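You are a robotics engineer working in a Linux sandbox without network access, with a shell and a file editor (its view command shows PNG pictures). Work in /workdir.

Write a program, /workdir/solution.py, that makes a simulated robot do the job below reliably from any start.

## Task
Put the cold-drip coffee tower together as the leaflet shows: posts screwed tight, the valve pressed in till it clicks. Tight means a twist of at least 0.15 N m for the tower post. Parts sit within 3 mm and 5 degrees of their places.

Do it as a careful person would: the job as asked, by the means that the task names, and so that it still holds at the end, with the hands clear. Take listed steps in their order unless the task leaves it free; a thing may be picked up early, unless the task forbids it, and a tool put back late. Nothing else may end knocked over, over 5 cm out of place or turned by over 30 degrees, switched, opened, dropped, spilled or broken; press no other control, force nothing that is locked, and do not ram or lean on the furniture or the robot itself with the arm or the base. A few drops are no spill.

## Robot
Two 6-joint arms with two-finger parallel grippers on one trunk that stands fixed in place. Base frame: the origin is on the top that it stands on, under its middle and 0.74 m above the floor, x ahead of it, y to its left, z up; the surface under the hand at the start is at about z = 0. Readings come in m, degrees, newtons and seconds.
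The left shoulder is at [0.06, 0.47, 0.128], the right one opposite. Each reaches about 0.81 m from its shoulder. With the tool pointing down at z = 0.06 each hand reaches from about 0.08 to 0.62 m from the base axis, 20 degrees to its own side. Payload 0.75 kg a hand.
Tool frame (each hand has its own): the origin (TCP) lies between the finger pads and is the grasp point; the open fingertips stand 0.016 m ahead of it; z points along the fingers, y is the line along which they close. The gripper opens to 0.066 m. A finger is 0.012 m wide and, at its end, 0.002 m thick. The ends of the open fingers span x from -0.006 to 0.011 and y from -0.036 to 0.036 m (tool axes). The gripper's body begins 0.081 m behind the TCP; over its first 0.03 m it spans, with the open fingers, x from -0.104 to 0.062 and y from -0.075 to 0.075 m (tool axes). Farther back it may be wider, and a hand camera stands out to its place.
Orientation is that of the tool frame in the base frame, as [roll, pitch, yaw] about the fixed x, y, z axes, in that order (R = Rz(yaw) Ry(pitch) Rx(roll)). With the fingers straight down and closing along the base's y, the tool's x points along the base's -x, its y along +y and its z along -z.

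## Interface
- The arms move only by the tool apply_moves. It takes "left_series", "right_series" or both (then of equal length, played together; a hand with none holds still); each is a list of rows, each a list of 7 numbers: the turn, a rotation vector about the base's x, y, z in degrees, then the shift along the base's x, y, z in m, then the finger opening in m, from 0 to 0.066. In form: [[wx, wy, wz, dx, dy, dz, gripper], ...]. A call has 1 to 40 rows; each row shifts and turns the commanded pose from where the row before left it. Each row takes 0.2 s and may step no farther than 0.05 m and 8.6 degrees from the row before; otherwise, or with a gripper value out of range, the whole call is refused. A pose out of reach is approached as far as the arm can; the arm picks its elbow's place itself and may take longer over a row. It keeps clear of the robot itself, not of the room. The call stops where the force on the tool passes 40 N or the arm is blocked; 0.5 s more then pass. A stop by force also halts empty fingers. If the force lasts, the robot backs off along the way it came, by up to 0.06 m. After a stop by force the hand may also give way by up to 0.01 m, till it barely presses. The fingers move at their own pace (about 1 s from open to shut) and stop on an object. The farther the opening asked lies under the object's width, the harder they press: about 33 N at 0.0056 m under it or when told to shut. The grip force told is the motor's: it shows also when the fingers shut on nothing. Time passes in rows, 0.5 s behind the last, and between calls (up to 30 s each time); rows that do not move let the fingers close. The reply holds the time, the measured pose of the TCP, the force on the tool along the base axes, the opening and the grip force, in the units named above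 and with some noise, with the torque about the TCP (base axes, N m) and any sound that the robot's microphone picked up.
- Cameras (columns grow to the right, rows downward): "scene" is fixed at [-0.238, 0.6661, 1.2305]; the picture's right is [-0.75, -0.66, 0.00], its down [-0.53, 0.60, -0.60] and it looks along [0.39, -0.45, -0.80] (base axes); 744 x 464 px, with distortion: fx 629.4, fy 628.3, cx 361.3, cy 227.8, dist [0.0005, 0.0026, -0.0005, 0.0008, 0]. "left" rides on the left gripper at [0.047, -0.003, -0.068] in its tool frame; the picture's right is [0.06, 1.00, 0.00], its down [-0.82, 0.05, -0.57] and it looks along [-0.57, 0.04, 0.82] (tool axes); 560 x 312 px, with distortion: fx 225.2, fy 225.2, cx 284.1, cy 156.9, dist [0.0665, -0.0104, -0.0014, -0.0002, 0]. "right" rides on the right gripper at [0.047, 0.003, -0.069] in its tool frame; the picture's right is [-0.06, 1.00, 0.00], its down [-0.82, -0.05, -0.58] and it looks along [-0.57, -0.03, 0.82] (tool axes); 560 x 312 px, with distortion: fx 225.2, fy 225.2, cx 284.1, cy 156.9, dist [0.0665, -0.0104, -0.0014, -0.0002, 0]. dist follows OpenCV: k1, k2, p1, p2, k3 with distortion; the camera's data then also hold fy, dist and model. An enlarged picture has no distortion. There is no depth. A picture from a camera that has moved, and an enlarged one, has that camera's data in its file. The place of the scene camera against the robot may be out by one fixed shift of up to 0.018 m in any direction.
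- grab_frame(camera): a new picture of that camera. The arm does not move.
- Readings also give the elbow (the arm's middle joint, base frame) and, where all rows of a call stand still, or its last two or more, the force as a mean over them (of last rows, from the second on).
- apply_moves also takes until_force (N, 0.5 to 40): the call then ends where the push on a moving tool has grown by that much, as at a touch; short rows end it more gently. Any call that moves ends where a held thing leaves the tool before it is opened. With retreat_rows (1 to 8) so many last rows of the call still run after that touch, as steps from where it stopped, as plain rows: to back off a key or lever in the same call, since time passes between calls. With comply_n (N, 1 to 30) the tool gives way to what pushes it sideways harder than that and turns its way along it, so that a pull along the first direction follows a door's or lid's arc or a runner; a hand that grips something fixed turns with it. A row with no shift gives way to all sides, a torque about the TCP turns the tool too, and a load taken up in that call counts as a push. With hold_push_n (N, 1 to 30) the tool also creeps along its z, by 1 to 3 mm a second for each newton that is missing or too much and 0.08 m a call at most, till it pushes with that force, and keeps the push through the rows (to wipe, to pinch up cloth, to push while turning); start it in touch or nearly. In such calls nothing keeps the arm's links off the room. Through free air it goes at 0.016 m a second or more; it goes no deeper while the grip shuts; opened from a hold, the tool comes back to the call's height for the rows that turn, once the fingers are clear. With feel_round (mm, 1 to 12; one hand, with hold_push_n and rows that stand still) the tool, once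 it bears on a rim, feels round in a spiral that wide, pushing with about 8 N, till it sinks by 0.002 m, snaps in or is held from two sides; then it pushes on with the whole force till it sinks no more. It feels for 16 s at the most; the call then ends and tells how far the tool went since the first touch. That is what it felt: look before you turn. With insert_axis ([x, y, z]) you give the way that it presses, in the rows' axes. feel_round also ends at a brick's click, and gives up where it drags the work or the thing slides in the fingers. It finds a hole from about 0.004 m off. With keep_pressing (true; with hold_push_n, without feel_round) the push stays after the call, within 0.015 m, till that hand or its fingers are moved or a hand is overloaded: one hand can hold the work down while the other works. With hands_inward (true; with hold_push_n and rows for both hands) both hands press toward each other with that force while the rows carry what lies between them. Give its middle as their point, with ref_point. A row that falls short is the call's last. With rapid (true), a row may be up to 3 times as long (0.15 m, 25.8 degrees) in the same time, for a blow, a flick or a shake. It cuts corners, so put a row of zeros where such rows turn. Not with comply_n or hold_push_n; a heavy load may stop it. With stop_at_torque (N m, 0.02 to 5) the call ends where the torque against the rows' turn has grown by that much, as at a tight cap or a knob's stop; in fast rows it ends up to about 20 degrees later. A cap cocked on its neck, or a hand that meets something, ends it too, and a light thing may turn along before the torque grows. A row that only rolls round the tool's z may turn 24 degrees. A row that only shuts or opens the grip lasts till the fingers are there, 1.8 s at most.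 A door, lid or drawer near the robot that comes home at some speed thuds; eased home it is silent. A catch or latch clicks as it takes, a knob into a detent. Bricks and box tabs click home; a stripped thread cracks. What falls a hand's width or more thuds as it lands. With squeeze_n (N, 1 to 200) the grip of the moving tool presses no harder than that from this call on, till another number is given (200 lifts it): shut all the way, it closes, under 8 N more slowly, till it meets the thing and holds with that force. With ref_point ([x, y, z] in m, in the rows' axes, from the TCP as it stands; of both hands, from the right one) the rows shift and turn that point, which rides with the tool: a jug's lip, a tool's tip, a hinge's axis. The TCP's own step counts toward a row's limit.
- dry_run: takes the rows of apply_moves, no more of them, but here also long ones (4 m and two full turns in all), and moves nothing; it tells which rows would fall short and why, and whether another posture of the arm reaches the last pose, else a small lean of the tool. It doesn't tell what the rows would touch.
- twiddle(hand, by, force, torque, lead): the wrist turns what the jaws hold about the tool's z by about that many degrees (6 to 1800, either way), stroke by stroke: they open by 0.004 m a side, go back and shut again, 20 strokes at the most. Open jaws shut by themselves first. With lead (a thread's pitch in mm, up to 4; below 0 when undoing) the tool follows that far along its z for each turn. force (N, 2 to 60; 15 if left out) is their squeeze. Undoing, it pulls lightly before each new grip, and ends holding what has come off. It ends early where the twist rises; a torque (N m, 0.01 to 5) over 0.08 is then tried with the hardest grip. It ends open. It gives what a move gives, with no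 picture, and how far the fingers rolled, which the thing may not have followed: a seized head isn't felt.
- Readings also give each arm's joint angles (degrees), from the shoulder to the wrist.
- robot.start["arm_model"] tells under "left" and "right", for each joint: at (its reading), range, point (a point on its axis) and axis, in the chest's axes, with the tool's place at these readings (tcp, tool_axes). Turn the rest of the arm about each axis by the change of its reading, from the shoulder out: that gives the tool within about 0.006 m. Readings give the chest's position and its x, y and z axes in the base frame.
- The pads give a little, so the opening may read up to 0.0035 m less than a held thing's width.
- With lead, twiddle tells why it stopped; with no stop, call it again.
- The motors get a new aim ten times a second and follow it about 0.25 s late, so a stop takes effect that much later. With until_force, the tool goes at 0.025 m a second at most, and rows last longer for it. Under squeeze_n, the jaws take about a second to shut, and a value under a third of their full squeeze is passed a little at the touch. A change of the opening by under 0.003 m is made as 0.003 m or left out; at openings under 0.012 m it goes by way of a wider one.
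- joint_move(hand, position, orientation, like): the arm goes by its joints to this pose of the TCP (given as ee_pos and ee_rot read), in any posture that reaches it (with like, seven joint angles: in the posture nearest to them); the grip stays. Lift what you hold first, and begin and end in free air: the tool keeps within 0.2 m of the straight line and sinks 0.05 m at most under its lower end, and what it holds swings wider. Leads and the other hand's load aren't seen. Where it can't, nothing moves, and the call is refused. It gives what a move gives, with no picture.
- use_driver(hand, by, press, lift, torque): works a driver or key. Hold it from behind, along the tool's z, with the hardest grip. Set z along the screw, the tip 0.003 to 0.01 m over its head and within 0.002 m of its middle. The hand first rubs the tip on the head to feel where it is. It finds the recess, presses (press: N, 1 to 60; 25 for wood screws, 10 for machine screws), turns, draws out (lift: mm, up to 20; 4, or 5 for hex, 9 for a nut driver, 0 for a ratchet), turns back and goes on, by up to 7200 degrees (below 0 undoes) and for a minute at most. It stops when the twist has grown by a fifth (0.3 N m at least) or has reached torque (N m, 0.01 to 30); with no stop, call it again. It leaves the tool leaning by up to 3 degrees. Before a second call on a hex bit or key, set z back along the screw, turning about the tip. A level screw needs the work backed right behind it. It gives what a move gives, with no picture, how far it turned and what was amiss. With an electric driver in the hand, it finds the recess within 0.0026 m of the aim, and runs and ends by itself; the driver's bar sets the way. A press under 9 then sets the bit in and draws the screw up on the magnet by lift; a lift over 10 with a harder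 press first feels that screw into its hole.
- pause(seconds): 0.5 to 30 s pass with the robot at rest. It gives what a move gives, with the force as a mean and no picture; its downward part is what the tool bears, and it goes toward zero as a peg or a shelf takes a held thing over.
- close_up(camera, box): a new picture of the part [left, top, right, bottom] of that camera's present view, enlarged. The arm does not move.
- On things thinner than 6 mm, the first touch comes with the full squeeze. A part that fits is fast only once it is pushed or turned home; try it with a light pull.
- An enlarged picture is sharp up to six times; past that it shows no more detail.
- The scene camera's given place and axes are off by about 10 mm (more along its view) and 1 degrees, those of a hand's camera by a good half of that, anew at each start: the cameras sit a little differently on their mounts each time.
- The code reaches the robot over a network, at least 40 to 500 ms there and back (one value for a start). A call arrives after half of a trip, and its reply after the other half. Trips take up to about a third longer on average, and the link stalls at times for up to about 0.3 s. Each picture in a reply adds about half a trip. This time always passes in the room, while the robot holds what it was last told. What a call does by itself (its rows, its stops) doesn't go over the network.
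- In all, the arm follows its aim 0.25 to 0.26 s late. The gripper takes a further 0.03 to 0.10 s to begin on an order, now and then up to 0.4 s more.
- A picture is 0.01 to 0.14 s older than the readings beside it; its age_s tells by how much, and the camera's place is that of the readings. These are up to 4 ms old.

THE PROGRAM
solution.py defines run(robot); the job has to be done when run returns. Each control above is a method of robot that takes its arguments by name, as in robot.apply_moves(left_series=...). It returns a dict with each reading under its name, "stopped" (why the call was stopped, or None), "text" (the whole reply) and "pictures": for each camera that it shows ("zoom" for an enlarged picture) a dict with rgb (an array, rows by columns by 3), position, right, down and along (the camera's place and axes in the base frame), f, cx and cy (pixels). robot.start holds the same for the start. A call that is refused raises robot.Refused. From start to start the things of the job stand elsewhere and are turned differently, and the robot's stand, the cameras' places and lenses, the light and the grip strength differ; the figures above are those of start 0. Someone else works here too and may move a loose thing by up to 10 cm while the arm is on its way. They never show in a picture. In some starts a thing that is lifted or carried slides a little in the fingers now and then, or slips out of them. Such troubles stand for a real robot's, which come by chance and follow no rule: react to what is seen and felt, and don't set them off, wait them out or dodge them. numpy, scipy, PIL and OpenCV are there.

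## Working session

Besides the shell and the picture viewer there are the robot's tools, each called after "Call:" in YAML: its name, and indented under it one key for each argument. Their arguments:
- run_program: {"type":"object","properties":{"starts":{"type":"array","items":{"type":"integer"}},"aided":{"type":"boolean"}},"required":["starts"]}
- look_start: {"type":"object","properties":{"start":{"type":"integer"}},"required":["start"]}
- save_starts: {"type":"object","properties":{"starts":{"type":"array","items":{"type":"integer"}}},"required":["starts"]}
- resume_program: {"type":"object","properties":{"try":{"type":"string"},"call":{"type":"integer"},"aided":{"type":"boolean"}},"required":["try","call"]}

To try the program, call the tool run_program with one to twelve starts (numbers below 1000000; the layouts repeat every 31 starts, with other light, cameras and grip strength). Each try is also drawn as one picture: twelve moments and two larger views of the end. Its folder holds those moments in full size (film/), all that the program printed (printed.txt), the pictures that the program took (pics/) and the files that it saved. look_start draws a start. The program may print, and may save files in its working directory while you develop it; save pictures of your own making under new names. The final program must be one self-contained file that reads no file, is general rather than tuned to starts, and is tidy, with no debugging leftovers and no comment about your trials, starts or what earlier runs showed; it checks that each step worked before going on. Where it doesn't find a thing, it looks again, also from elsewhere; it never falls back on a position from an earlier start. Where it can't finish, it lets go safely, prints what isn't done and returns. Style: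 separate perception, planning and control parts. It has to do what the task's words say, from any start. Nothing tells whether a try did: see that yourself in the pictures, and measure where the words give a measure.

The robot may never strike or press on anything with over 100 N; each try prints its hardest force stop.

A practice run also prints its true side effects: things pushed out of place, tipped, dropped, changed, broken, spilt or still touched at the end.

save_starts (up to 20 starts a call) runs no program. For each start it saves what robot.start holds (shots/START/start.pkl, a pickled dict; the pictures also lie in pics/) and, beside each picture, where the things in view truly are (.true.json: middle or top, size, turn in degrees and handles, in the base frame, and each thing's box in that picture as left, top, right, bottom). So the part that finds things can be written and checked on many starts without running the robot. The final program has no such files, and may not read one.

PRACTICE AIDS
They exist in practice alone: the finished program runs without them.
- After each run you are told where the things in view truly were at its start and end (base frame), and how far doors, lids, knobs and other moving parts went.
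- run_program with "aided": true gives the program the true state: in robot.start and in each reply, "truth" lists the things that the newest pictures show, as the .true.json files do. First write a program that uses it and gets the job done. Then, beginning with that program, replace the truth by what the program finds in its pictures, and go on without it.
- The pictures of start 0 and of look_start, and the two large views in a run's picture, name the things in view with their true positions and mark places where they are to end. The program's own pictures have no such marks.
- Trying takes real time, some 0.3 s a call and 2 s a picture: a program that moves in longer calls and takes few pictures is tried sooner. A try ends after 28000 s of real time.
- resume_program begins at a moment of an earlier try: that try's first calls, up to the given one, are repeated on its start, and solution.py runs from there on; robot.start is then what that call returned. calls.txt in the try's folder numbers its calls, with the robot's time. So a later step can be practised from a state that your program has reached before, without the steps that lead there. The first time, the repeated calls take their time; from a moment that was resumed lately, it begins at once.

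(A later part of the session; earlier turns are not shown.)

```bash
cd /workdir && ls && wc -l src/*.py dev/*.py && cat src/00_head.py src/10_solids.py
```

```text
__pycache__
dev
pics
runs
shots
solution.py
src
start0
tmp
   112 src/00_head.py
   232 src/10_solids.py
    38 src/12_parts.py
    18 src/14_furniture.py
    51 src/20_arm_model.py
    44 src/22_robot_shapes.py
   346 src/30_vision.py
   129 src/35_search.py
   161 src/40_estimate.py
   263 src/45_world.py
   134 src/50_room.py
    37 src/52_views.py
   138 src/54_grasps.py
   147 src/70_control.py
   188 src/75_hand.py
   127 src/80_task.py
    29 dev/boot.py
    56 dev/boot2.py
    35 dev/colours.py
    16 dev/e1.py
    31 dev/e2.py
    39 dev/e3.py
    17 dev/e4.py
    34 dev/e5.py
    62 dev/env.py
    55 dev/fitfinger.py
    42 dev/flaws.py
   139 dev/geo0.py
    15 dev/gmm.py
   110 dev/hook.py
     2 dev/join.py
    94 dev/lib0.py
    41 dev/s1.py
     8 dev/sh.py
    16 dev/sheet.py
    12 dev/t1.py
    14 dev/t2.py
     9 dev/t3.py
    19 dev/t4.py
    37 dev/t5.py
    40 dev/t6.py
     5 dev/t7.py
    33 dev/t8.py
    36 dev/tplan.py
    17 dev/tsearch.py
     4 dev/x1.py
    18 dev/x2.py
  3250 total
"""Builds the cold-drip coffee tower with two arms.

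The file has five parts:
  MODELS      the shapes of the parts and of the robot, and the arm's kinematics
  PERCEPTION  finds and follows the parts in pictures, and calibrates arms and cameras on them
  PLANNING    chooses hands, grasps, viewpoints and paths
  CONTROL     drives the soft arms to where they are wanted
  TASK        the leaflet's steps, each one checked and tried again where it failed

Lengths are in metres and angles in radians; shapes are written down in millimetres.
A pose is a 4 x 4 matrix. A nudge is a small shift and turn of a pose about its own origin.
"""
import functools
import itertools
from dataclasses import dataclass, field

import cv2
import numpy as np
from scipy import linalg, ndimage
from scipy.optimize import linear_sum_assignment
from scipy.sparse import csgraph
from scipy.spatial import ConvexHull
from scipy.spatial.transform import Rotation

MM = 0.001
DEG = np.pi / 180
X, Y, Z = range(3)
UP = np.array([0.0, 0.0, 1.0])
HANDS = ("left", "right")
OTHER_HAND = {"left": "right", "right": "left"}


class Trouble(Exception):
    """Something did not go as planned; the step may be tried again."""


# ======================================================================================
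# MODELS
# ======================================================================================

def shift(x=0.0, y=0.0, z=0.0):
    """The pose (or stack of poses) of a pure shift."""
    pose = np.zeros(np.broadcast(x, y, z).shape + (4, 4)) + np.eye(4)
    pose[..., 0, 3], pose[..., 1, 3], pose[..., 2, 3] = x, y, z
    return pose


def turn(axis, angle):
    """The pose (or stack of poses) of a pure turn about X, Y or Z."""
    i, j = (axis + 1) % 3, (axis + 2) % 3
    pose = np.zeros(np.shape(angle) + (4, 4)) + np.eye(4)
    pose[..., i, i] = pose[..., j, j] = np.cos(angle)
    pose[..., j, i] = np.sin(angle)
    pose[..., i, j] = -np.sin(angle)
    return pose


def frame(rotation, position):
    pose = np.eye(4)
    pose[:3, :3], pose[:3, 3] = rotation, position
    return pose


def inverse(pose):
    result = np.zeros_like(pose)
    result[..., :3, :3] = np.swapaxes(pose[..., :3, :3], -1, -2)
    result[..., :3, 3:] = -result[..., :3, :3] @ pose[..., :3, 3:]
    result[..., 3, 3] = 1
    return result


def carry(pose, points):
    """Points, given in a pose's axes, in the axes that the pose is given in."""
    return points @ np.swapaxes(pose[..., :3, :3], -1, -2) + pose[..., None, :3, 3]


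def nudged(pose, nudge):
    spin = cv2.Rodrigues(np.array(nudge[3:], float))[0]
    return frame(spin @ pose[:3, :3], pose[:3, 3] + nudge[:3])


def nudge_between(start, end, axis_only=False):
    """The nudge from one pose to another; with axis_only, a spin about their z is left out."""
    if axis_only:
        normal = cross_matrix(start[:3, Z]) @ end[:3, Z]
        spin = unit(normal) * np.arctan2(length(normal), start[:3, Z] @ end[:3, Z])
    else:
        spin = cv2.Rodrigues(end[:3, :3] @ start[:3, :3].T)[0].ravel()
    return np.concatenate([end[:3, 3] - start[:3, 3], spin])


def cross_matrix(v):
    return np.array([[0, -v[2], v[1]], [v[2], 0, -v[0]], [-v[1], v[0], 0]])


def length(vectors):
    return np.sqrt(np.sum(np.square(vectors), axis=-1))


def unit(vectors):
    return vectors / np.maximum(length(vectors), 1e-12)[..., None]


def tilt_of(pose):
    """The angle between a pose's z and straight up."""
    return np.arccos(np.clip(pose[..., Z, Z], -1, 1))


def midpoints(count):
    return (np.arange(count) + 0.5) / count


MATERIALS = TABLE, WALNUT, BRASS, MAPLE, OAK, CLAY, SLATE, BLACK, STEEL, GLASS, PLAIN = range(11)


@dataclass
class Edges:
    """Points on the edges of a shape, as seen from some place."""
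    points: np.ndarray
    tangents: np.ndarray
    normals: np.ndarray     # point out of the material
    outline: np.ndarray     # true where the shape ends in the picture, false on its creases

    def __len__(self):
        return len(self.points)

    def only(self, keep):
        return Edges(self.points[keep], self.tangents[keep], self.normals[keep], self.outline[keep])

    @staticmethod
    def joined(pieces):
        pieces = [Edges(*np.zeros((3, 0, 3)), np.zeros(0, bool))] + pieces
        return Edges(*(np.concatenate(column) for column in zip(*(vars(p).values() for p in pieces))))


class Lathe:
    """A turned solid. Its profile runs (radius, height) from the bottom round the outside.

    A third number in a profile point changes the material from there on.
    """

    def __init__(self, material, profile, at=(0, 0), painted=False):
        self.profile = np.array([point[:2] for point in profile], float) * MM
        self.materials = []
        for point in profile[:-1]:
            material = point[2] if len(point) > 2 else material
            self.materials.append(material)
        self.at = np.array([*at, 0.0]) * MM
        self.painted = painted
        self.steps = np.diff(self.profile, axis=0)
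        self.faces = unit(self.steps[:, ::-1] * [1, -1])
        low, high = self.profile[:, 1].min(), self.profile[:, 1].max()
        self.centre = self.at + UP * (low + high) / 2
        self.radius = length(self.profile - [0, (low + high) / 2]).max()

    def edges(self, eye, spacing):
        eye = eye - self.at
        pieces = [self._rim(i, eye, spacing) for i in range(len(self.profile)) if self.profile[i, 0] > 0]
        pieces += [flank for i in range(len(self.steps)) for flank in self._flanks(i, eye, spacing)]
        edges = Edges.joined(pieces)
        edges.points += self.at
        return edges

    def _rim(self, i, eye, spacing):
        radius, height = self.profile[i]
        before, after = max(i - 1, 0), min(i, len(self.steps) - 1)
        angles = 2 * np.pi * midpoints(max(12, int(2 * np.pi * radius / spacing)))
        out = np.stack([np.cos(angles), np.sin(angles), 0 * angles], axis=1)
        points = radius * out + height * UP
        sides = [self.faces[k, 0] * out + self.faces[k, 1] * UP for k in (before, after)]
        facing = [np.sum(side * (eye - points), axis=1) > 0 for side in sides]
        outline = facing[0] != facing[1]
        sharp = self.faces[before] @ self.faces[after] < 0.55
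        marked = self.painted or self.materials[before] != self.materials[after]
        keep = outline | ((sharp or marked) & facing[0])
        return Edges(points, np.cross(UP, out), unit(sides[0] + sides[1]), outline).only(keep)

    def _flanks(self, i, eye, spacing):
        (radius, height), (outward, upward) = self.profile[i], self.faces[i]
        if outward < 0.2:
            return
        cosine = (radius - upward / outward * (eye[Z] - height)) / max(length(eye[:2]), 1e-9)
        count = round(length(self.steps[i]) / spacing)
        if abs(cosine) >= 1 or count == 0:
            return
        along = self.profile[i] + midpoints(count)[:, None] * self.steps[i]
        for side in (1, -1):
            angle = np.arctan2(eye[Y], eye[X]) + side * np.arccos(cosine)
            plane = np.array([[np.cos(angle), np.sin(angle), 0], UP])
            yield Edges(along @ plane, np.tile(unit(self.steps[i]) @ plane, (count, 1)),
                        np.tile(self.faces[i] @ plane, (count, 1)), np.full(count, True))

    def hit(self, origins, rays):
        """How far along each ray the surface is met first, and the material there."""
        o, d = (origins - self.at).T[:, :, None], rays.T[:, :, None]
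        (r0, z0), (dr, dz) = self.profile[:-1].T, self.steps.T
        flat = np.abs(dz) < 1e-9
        with np.errstate(all="ignore"):
            slope = np.where(flat, 0, dr / dz)
            radius, growth = r0 + slope * (o[Z] - z0), slope * d[Z]
            a = d[X] ** 2 + d[Y] ** 2 - growth ** 2
            b = o[X] * d[X] + o[Y] * d[Y] - radius * growth
            root = np.sqrt(b * b - a * (o[X] ** 2 + o[Y] ** 2 - radius ** 2))
            reach = np.where(flat, (z0 - o[Z]) / d[Z], np.stack([(-b - root) / a, (-b + root) / a]))
            share = np.where(flat, (np.hypot(o[X] + reach * d[X], o[Y] + reach * d[Y]) - r0) / dr,
                             (o[Z] + reach * d[Z] - z0) / dz)
            reach = np.where((reach > 0) & (share >= 0) & (share <= 1), reach, np.inf).min(axis=0)
        return reach.min(axis=1), np.take(self.materials, reach.argmin(axis=1))

    def distance(self, points):
        """The distance of each point from the surface, below zero inside."""
        points = points - self.at
        r = np.hypot(points[:, :1], points[:, 1:2]) - self.profile[:-1, 0]
        z = points[:, 2:] - self.profile[:-1, 1]
        dr, dz = self.steps.T
        share = np.clip((r * dr + z * dz) / (dr * dr + dz * dz), 0, 1)
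        gap = np.hypot(r - share * dr, z - share * dz).min(axis=1)
        crossings = ((z < 0) != (z < dz)) & ((r * dz - z * dr) * dz < 0)
        return np.where(crossings.sum(axis=1) % 2, -gap, gap)

    def skin(self, spacing):
        """Points spread over the surface."""
        rings = []
        for start, step in zip(self.profile, self.steps):
            for radius, height in np.linspace(start, start + step, int(length(step) / spacing) + 1, False):
                angles = 2 * np.pi * midpoints(int(2 * np.pi * radius / spacing) + 3)
                rings.append(np.stack([radius * np.cos(angles), radius * np.sin(angles), height + 0 * angles], 1))
        return np.vstack(rings) + self.at


class Hull:
    """A convex solid round the given corners. Edges count only up to `rounded` from a corner."""

    def __init__(self, material, corners, rounded=0.0, painted=False):
        self.corners = np.array(corners, float) * MM
        self.materials, self.rounded, self.painted = [material], rounded * MM, painted
        hull = ConvexHull(self.corners)
        self.planes = np.unique(hull.equations.round(7), axis=0)
        self.triangles = self.corners[hull.simplices]
        self.creases = []
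        for a, neighbours in enumerate(hull.neighbors):
            for k, b in enumerate(neighbours):
                sides = hull.equations[[a, b], :3]
                if a < b and sides[0] @ sides[1] < 0.999:
                    self.creases.append((*self.corners[np.delete(hull.simplices[a], k)], sides))
        self.centre = (self.corners.min(axis=0) + self.corners.max(axis=0)) / 2
        self.radius = length(self.corners - self.centre).max()

    def edges(self, eye, spacing):
        pieces = []
        for start, end, sides in self.creases:
            facing = sides @ (eye - start) > 0
            span = length(end - start) - 2 * self.rounded
            count = round(span / spacing)
            if count > 0 and (facing.sum() == 1 or (facing.all() and sides[0] @ sides[1] < 0.55)):
                tangent = unit(end - start)
                points = start + (self.rounded + span * midpoints(count))[:, None] * tangent
                pieces.append(Edges(points, np.tile(tangent, (count, 1)), np.tile(unit(sides.sum(axis=0)), (count, 1)),
                                    np.full(count, not facing.all())))
        return Edges.joined(pieces)

    def hit(self, origins, rays):
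        height = origins @ self.planes[:, :3].T + self.planes[:, 3]
        rate = rays @ self.planes[:, :3].T
        rate[rate == 0] = 1e-15
        reach = -height / rate
        enter = np.where(rate < 0, reach, 0).max(axis=1).clip(0)
        leave = np.where(rate > 0, reach, np.inf).min(axis=1)
        return np.where(enter < leave, enter, np.inf), np.full(len(rays), self.materials[0])

    def distance(self, points):
        return (points @ self.planes[:, :3].T + self.planes[:, 3]).max(axis=1)

    def skin(self, spacing):
        points = [self.corners]
        for a, b, c in self.triangles:
            count = int(max(length(b - a), length(c - b), length(a - c)) / spacing) + 1
            i, j = np.triu_indices(count + 1)
            points.append(a + np.outer(j / count, b - a) + np.outer(i / count, c - b))
        points = np.vstack(points)
        _, spaced = np.unique(np.round(points / spacing), axis=0, return_index=True)
        return points[np.union1d(np.arange(len(self.corners)), spaced)]


def prism(material, outline, heights, **options):
    return Hull(material, [(x, y, z) for x, y in outline for z in heights], **options)


def box(material, xs, ys, zs, **options):
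    return prism(material, list(itertools.product(xs, ys)), zs, **options)


def spot(material, radius, height, at=(0, 0)):
    """A round patch painted on a level face: an inlay, or the mouth of a hole."""
    return Lathe(material, [(radius, height), (0, height)], at, painted=True)


class Shape:
    """A rigid thing made of solids. Its origin is on its underside; round shapes turn about z."""

    def __init__(self, name, solids, colour=None):
        self.name, self.solids = name, solids
        self.colour = solids[0].materials[0] if colour is None else colour
        self.bulk = [solid for solid in solids if not solid.painted]
        self.round = len(solids) == 1 and isinstance(solids[0], Lathe)
        self.clear = self.colour == GLASS
        self.skin = np.vstack([solid.skin(max(7 * MM, solid.radius / 10)) for solid in self.bulk])
        self.coloured = np.vstack([solid.skin(solid.radius / 2) for solid in solids
                                   if set(solid.materials) != {PLAIN}] or [self.skin])
        self.centre = (self.skin.min(axis=0) + self.skin.max(axis=0)) / 2 * ([0, 0, 1] if self.round else 1)
        self.radius = length(self.skin - self.centre).max()
        self.height = self.skin[:, Z].max()

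    def edges(self, eye, spacing):
        """The edges that the shape itself does not hide from the eye."""
        pieces = []
        for solid in self.solids:
            edges = solid.edges(eye, spacing)
            for other in self.bulk:
                if other is not solid and not solid.painted:
                    edges = edges.only(other.distance(edges.points) > 0.1 * MM)
            pieces.append(edges)
        edges = Edges.joined(pieces)
        lifted = edges.points + 0.3 * MM * edges.normals
        return edges.only(self.hit(lifted, eye - lifted)[0] > 1)

    def hit(self, origins, rays):
        origins = np.broadcast_to(origins, rays.shape)
        reach, materials = np.full(len(rays), np.inf), np.full(len(rays), -1)
        directions = unit(rays)
        for solid in self.solids:
            offset = solid.centre - origins
            ahead = np.maximum(np.sum(offset * directions, axis=1), 0)
            near = np.flatnonzero(np.sum(offset * offset, axis=1) - ahead ** 2 <= solid.radius ** 2)
            if len(near):
                found, material = solid.hit(origins[near], rays[near])
                first = found < reach[near]
                reach[near[first]], materials[near[first]] = found[first], material[first]
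        return reach, materials

    def distance(self, points):
        return np.min([solid.distance(points) for solid in self.bulk], axis=0)
```

```bash
cd /workdir && cat src/12_parts.py src/14_furniture.py src/20_arm_model.py src/22_robot_shapes.py
```

```text
STUDS = [(-72, 0), (72, 0), (0, 62)]


def shelf(name, wood, middle):
    body = [(sx * x, sy * y) for x, y in ((35, 28), (88, 18)) for sx in (-1, 1) for sy in (-1, 1)]
    return Shape(name, [prism(wood, body, (0, 12), rounded=5), box(wood, (-16, 16), (28, 78), (0, 12), rounded=5),
                        *middle, *(spot(PLAIN, 4.6, 12.02, at) for at in STUDS)])


def bowl(name, material, hollow):
    return Shape(name, [Lathe(material, [(0, 0), (21.3, 0), (22.8, 1.5), (22.8, 7), (29, 7), (29, 20), *hollow])])


BASE = Shape("base", [
    box(SLATE, (-95, 95), (-53, 80), (0, 24), rounded=4),
    Lathe(BRASS, [(42, 24), (45, 24), (45, 30), (42, 30), (42, 24)]),
    *(Lathe(WALNUT, [(0, 24), (11, 24), (11, 126), (4, 126, BRASS), (4, 145), (3, 146), (0, 146)], at) for at in STUDS)])
CARAFE = Shape("carafe", [Lathe(GLASS, [(0, 0), (41, 0), (41, 36), (27, 54), (27, 72), (25, 72), (25, 53),
                                        (39, 35), (39, 3), (0, 3)])])
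FUNNEL = bowl("funnel", BLACK, [(4.5, 12.8), (4.5, 1), (0, 1)])
DARK_SHELF = shelf("dark shelf", WALNUT, [spot(PLAIN, 20, 12.02)])
POST = Shape("post", [Lathe(BRASS, [(0, 0), (11, 0), (11, 14, WALNUT), (11, 88), (4, 88, BRASS), (4, 99),
                                    (3, 100), (0, 100)])], WALNUT)
CUP = Shape("cup", [Lathe(GLASS, [(0, 0), (17.5, 0), (19, 1.5), (19, 18), (27, 18), (27, 74), (25, 74),
                                  (25, 21.5), (17, 21.5), (17, 3), (0, 3)])])
STONE = Shape("filter stone", [Lathe(CLAY, [(0, 0), (23, 0), (23, 5), (3, 5, PLAIN), (3, 29), (6, 29, STEEL),
                                            (6, 43), (0, 43)])])
DISH = bowl("sprinkler dish", STEEL, [(0, 12)])
PALE_SHELF = shelf("pale shelf", MAPLE, [spot(BRASS, 27, 12.02), spot(PLAIN, 12.8, 12.04)])
VALVE = Shape("valve", [Lathe(BRASS, [(0, 0), (2, 0), (5, 8), (5, 12), (11.3, 12), (12.5, 13.2), (12.5, 24), (24, 24),
                                      (24, 40), (16.8, 40), (16.8, 29), (0, 29)])])
FLASK = Shape("flask", [Lathe(GLASS, [(0, 0), (14.3, 0), (15.8, 1.5), (15.8, 10), (38, 10), (38, 50), (35, 56), (27, 64),
                                      (27, 80), (25, 80), (25, 63), (33, 55), (36, 49), (36, 13), (13.5, 13),
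                                      (13.5, 3), (0, 3)])])
LID = Shape("lid", [Lathe(WALNUT, [(0, 0), (21.3, 0), (22.8, 1.5), (22.8, 8), (28, 8), (28, 13), (9, 13, BRASS),
                                   (9, 25.7), (7.7, 27), (0, 27)])])




def printed(material, xs, heights, layer):
    """A patch on the leaflet's leaning face."""
    corners = [(x, -97 + 0.574 * z - lift, z) for x in xs for z in heights for lift in (0.1 * layer, 0)]
    return Hull(material, corners, painted=True)


LEAFLET = Shape("leaflet", [
    Hull(PLAIN, [(x, y, z) for x in (-210, 210) for y, z in ((-97, 0), (55, 265), (58, 263), (-93, 0))]),
    printed(BLACK, (92, 190), (14, 73), 1), printed(MAPLE, (96, 186), (25, 49), 2),
    printed(PLAIN, (121, 161), (14, 73), 3)], BLACK)
RACK = Shape("rack", [box(OAK, (-130, 130), (-57, 57), (0, 4)),
                      *(box(OAK, (x - 23, x + 23), (y - 4.5, y + 4.5), (4, 12))
                        for x, y in ((102, 0), (43, -46), (43, 46), (-40, 0), (-97, -46), (-97, 46)))])
BLOCK = Shape("block", [box(OAK, (-30, 30), (-85, 85), (0, 26)),
                        spot(PLAIN, 17, 26.02, (0, 50)), spot(PLAIN, 13.5, 26.02, (0, -50))])
WORK_AREA = np.array([[-0.04, -0.56], [0.74, 0.54]])
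SHOULDERS = {"left": np.array([0.06, 0.47, 0.128]), "right": np.array([0.06, -0.47, 0.128])}
UPPER_ARM, ELBOW_OFFSET, FOREARM, WRIST_TO_TCP = 0.3, 0.05955, 0.3, 0.1997
JOINT_AXES = [Z, Y, Y, X, Y, X]
WAIST, SHOULDER, ELBOW, FOREARM_ROLL, WRIST_PITCH, WRIST_ROLL = range(6)
JOINT_RANGE = np.array([[-175, 175], [-104, 70], [11.3, 178], [-175, 175], [0, 126], [-175, 175]]) * DEG
FULLY_OPEN = 0.066
FINGERTIP = 0.016


def link_poses(hand, q):
    """The poses of the six links, each with its origin on its joint, and of the tool."""
    q = np.moveaxis(q, -1, 0)
    links = [shift(*SHOULDERS[hand]) @ turn(Z, q[WAIST])]
    links.append(links[-1] @ turn(Y, q[SHOULDER]))
    links.append(links[-1] @ shift(ELBOW_OFFSET, 0, UPPER_ARM) @ turn(Y, q[ELBOW] - np.pi / 2))
    links.append(links[-1] @ shift(FOREARM) @ turn(X, q[FOREARM_ROLL]))
    links.append(links[-1] @ turn(Y, q[WRIST_PITCH]))
    links.append(links[-1] @ turn(X, q[WRIST_ROLL]))
    return links + [links[-1] @ shift(WRIST_TO_TCP) @ turn(Y, np.pi / 2)]


def tool_pose(hand, q):
    return link_poses(hand, q)[-1]


def joints_for(hand, tool):
    """The elbow-up joint angles for a tool pose (or a stack of them); NaN where it is too far."""
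    wrist = tool[..., :3, 3] - WRIST_TO_TCP * tool[..., :3, Z] - SHOULDERS[hand]
    waist = np.arctan2(wrist[..., Y], wrist[..., X])
    span, upper = length(wrist), np.hypot(UPPER_ARM, ELBOW_OFFSET)
    with np.errstate(invalid="ignore"):
        lean = np.arccos(wrist[..., Z] / span) - np.arccos((upper ** 2 + span ** 2 - FOREARM ** 2) / (2 * upper * span))
        bend = np.pi - np.arccos((upper ** 2 + FOREARM ** 2 - span ** 2) / (2 * upper * FOREARM))
    shoulder = lean - np.arctan2(ELBOW_OFFSET, UPPER_ARM)
    rest = turn(Y, np.pi / 2 - lean - bend) @ turn(Z, -waist) @ tool @ turn(Y, -np.pi / 2)
    return np.stack([waist, shoulder, lean + bend - shoulder, np.arctan2(rest[..., 1, 0], -rest[..., 2, 0]),
                     np.arccos(np.clip(rest[..., 0, 0], -1, 1)), np.arctan2(rest[..., 0, 1], rest[..., 0, 2])], -1)


def joint_twists(links, point):
    """How a point on the tool shifts and turns with each joint: a 6 x 6 matrix."""
    axes = np.array([link[:3, axis] for link, axis in zip(links, JOINT_AXES)])
    levers = point - np.array([link[:3, 3] for link in links[:6]])
    return np.vstack([np.cross(axes, levers).T, axes.T])


def gravity_levers(links):
    """For each joint, the lever with which a weight at the gripper turns it forward."""
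    return -joint_twists(links, links[-1][:3, 3] - 0.1 * links[-1][:3, Z])[Z]




@functools.lru_cache(maxsize=64)
def finger_ends(opening):
    """The front parts of both fingers, in the tool's axes, at an opening given in millimetres."""
    corners = np.array([(8, 0, 16), (8, 1.75, 16), (-2, 0, 16), (-2, 1.75, 16),
                        (18.8, 2, -40), (18.8, 26.9, -40), (-22.6, 5.7, -40), (-22.6, 26.9, -40)])
    return Shape("fingers", [Hull(BLACK, (corners + [0, opening / 2, 0]) * [1, side, 1]) for side in (1, -1)])


@functools.lru_cache(maxsize=64)
def finger_roots(opening):
    section = ((19, -39), (32, -52), (32, -66), (20, -81), (-22, -39), (-29, -60), (-22, -81))
    corners = np.array([(x, opening / 2 + y, z) for x, z in section for y in (3, 27 if z > -40 else 34)])
    return Shape("finger roots", [Hull(BLACK, corners * [1, side, 1]) for side in (1, -1)])


def fingers(opening):
    millimetres = round(opening / MM, 1)
    return finger_ends(millimetres), finger_roots(millimetres)


GRIPPER_BODY = Shape("gripper", [
    box(BLACK, (-29, 29), (-75, 75), (-108, -81)), box(BLACK, (-28, 28), (-25, 25), (-150, -108)),
    box(BLACK, (-105, -28), (-32, 32), (-135, -85)), box(BLACK, (28, 64), (-12, 12), (-95, -66))])
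# The links behind the gripper, each in the axes that `link_poses` gives it.
LINKS = [
    Shape("turret", [Lathe(BLACK, [(0, -128), (66, -128), (66, -55), (50, -45), (50, 20), (0, 20)])]),
    Shape("upper arm", [box(BLACK, (-22, 22), (-55, 55), (-20, 70)), box(BLACK, (-12, 12), (-22, 22), (70, 235)),
                        box(BLACK, (-22, 78), (-55, 55), (235, 322))]),
    Shape("forearm", [box(BLACK, (-18, 60), (-55, 55), (-20, 20)), box(BLACK, (60, 200), (-24, 24), (-24, 20))]),
    Shape("wrist motors", [box(BLACK, (-100, 15), (-38, 38), (-20, 20))]),
    Shape("wrist", [box(BLACK, (-18, 70), (-28, 28), (-18, 55))])]
ARM_FOOT = Shape("arm foot", [Lathe(BLACK, [(0, 0), (108, 0), (108, 12), (0, 12)]),
                              box(BLACK, (-200, -50), (-55, 55), (0, 55))])
TRUNK = Shape("trunk", [
    Lathe(PLAIN, [(0, 0), (52, 0), (52, 35), (42, 40), (42, 75), (25, 125), (0, 125)]),
    Hull(PLAIN, [(35 - 0.34 * z + x, y, z) for z in (100, 700) for x, y in ((-22, 0), (22, 0), (0, -22), (0, 22))])])
FIXTURES = [(TRUNK, np.eye(4)), *((ARM_FOOT, shift(x, y)) for x, y, _ in SHOULDERS.values())]


def arm_shapes(links, opening):
    """An arm's shapes with their poses; the fingers come last."""
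    return [*zip(LINKS, links), *((shape, links[-1]) for shape in (GRIPPER_BODY, *fingers(opening)))]
```

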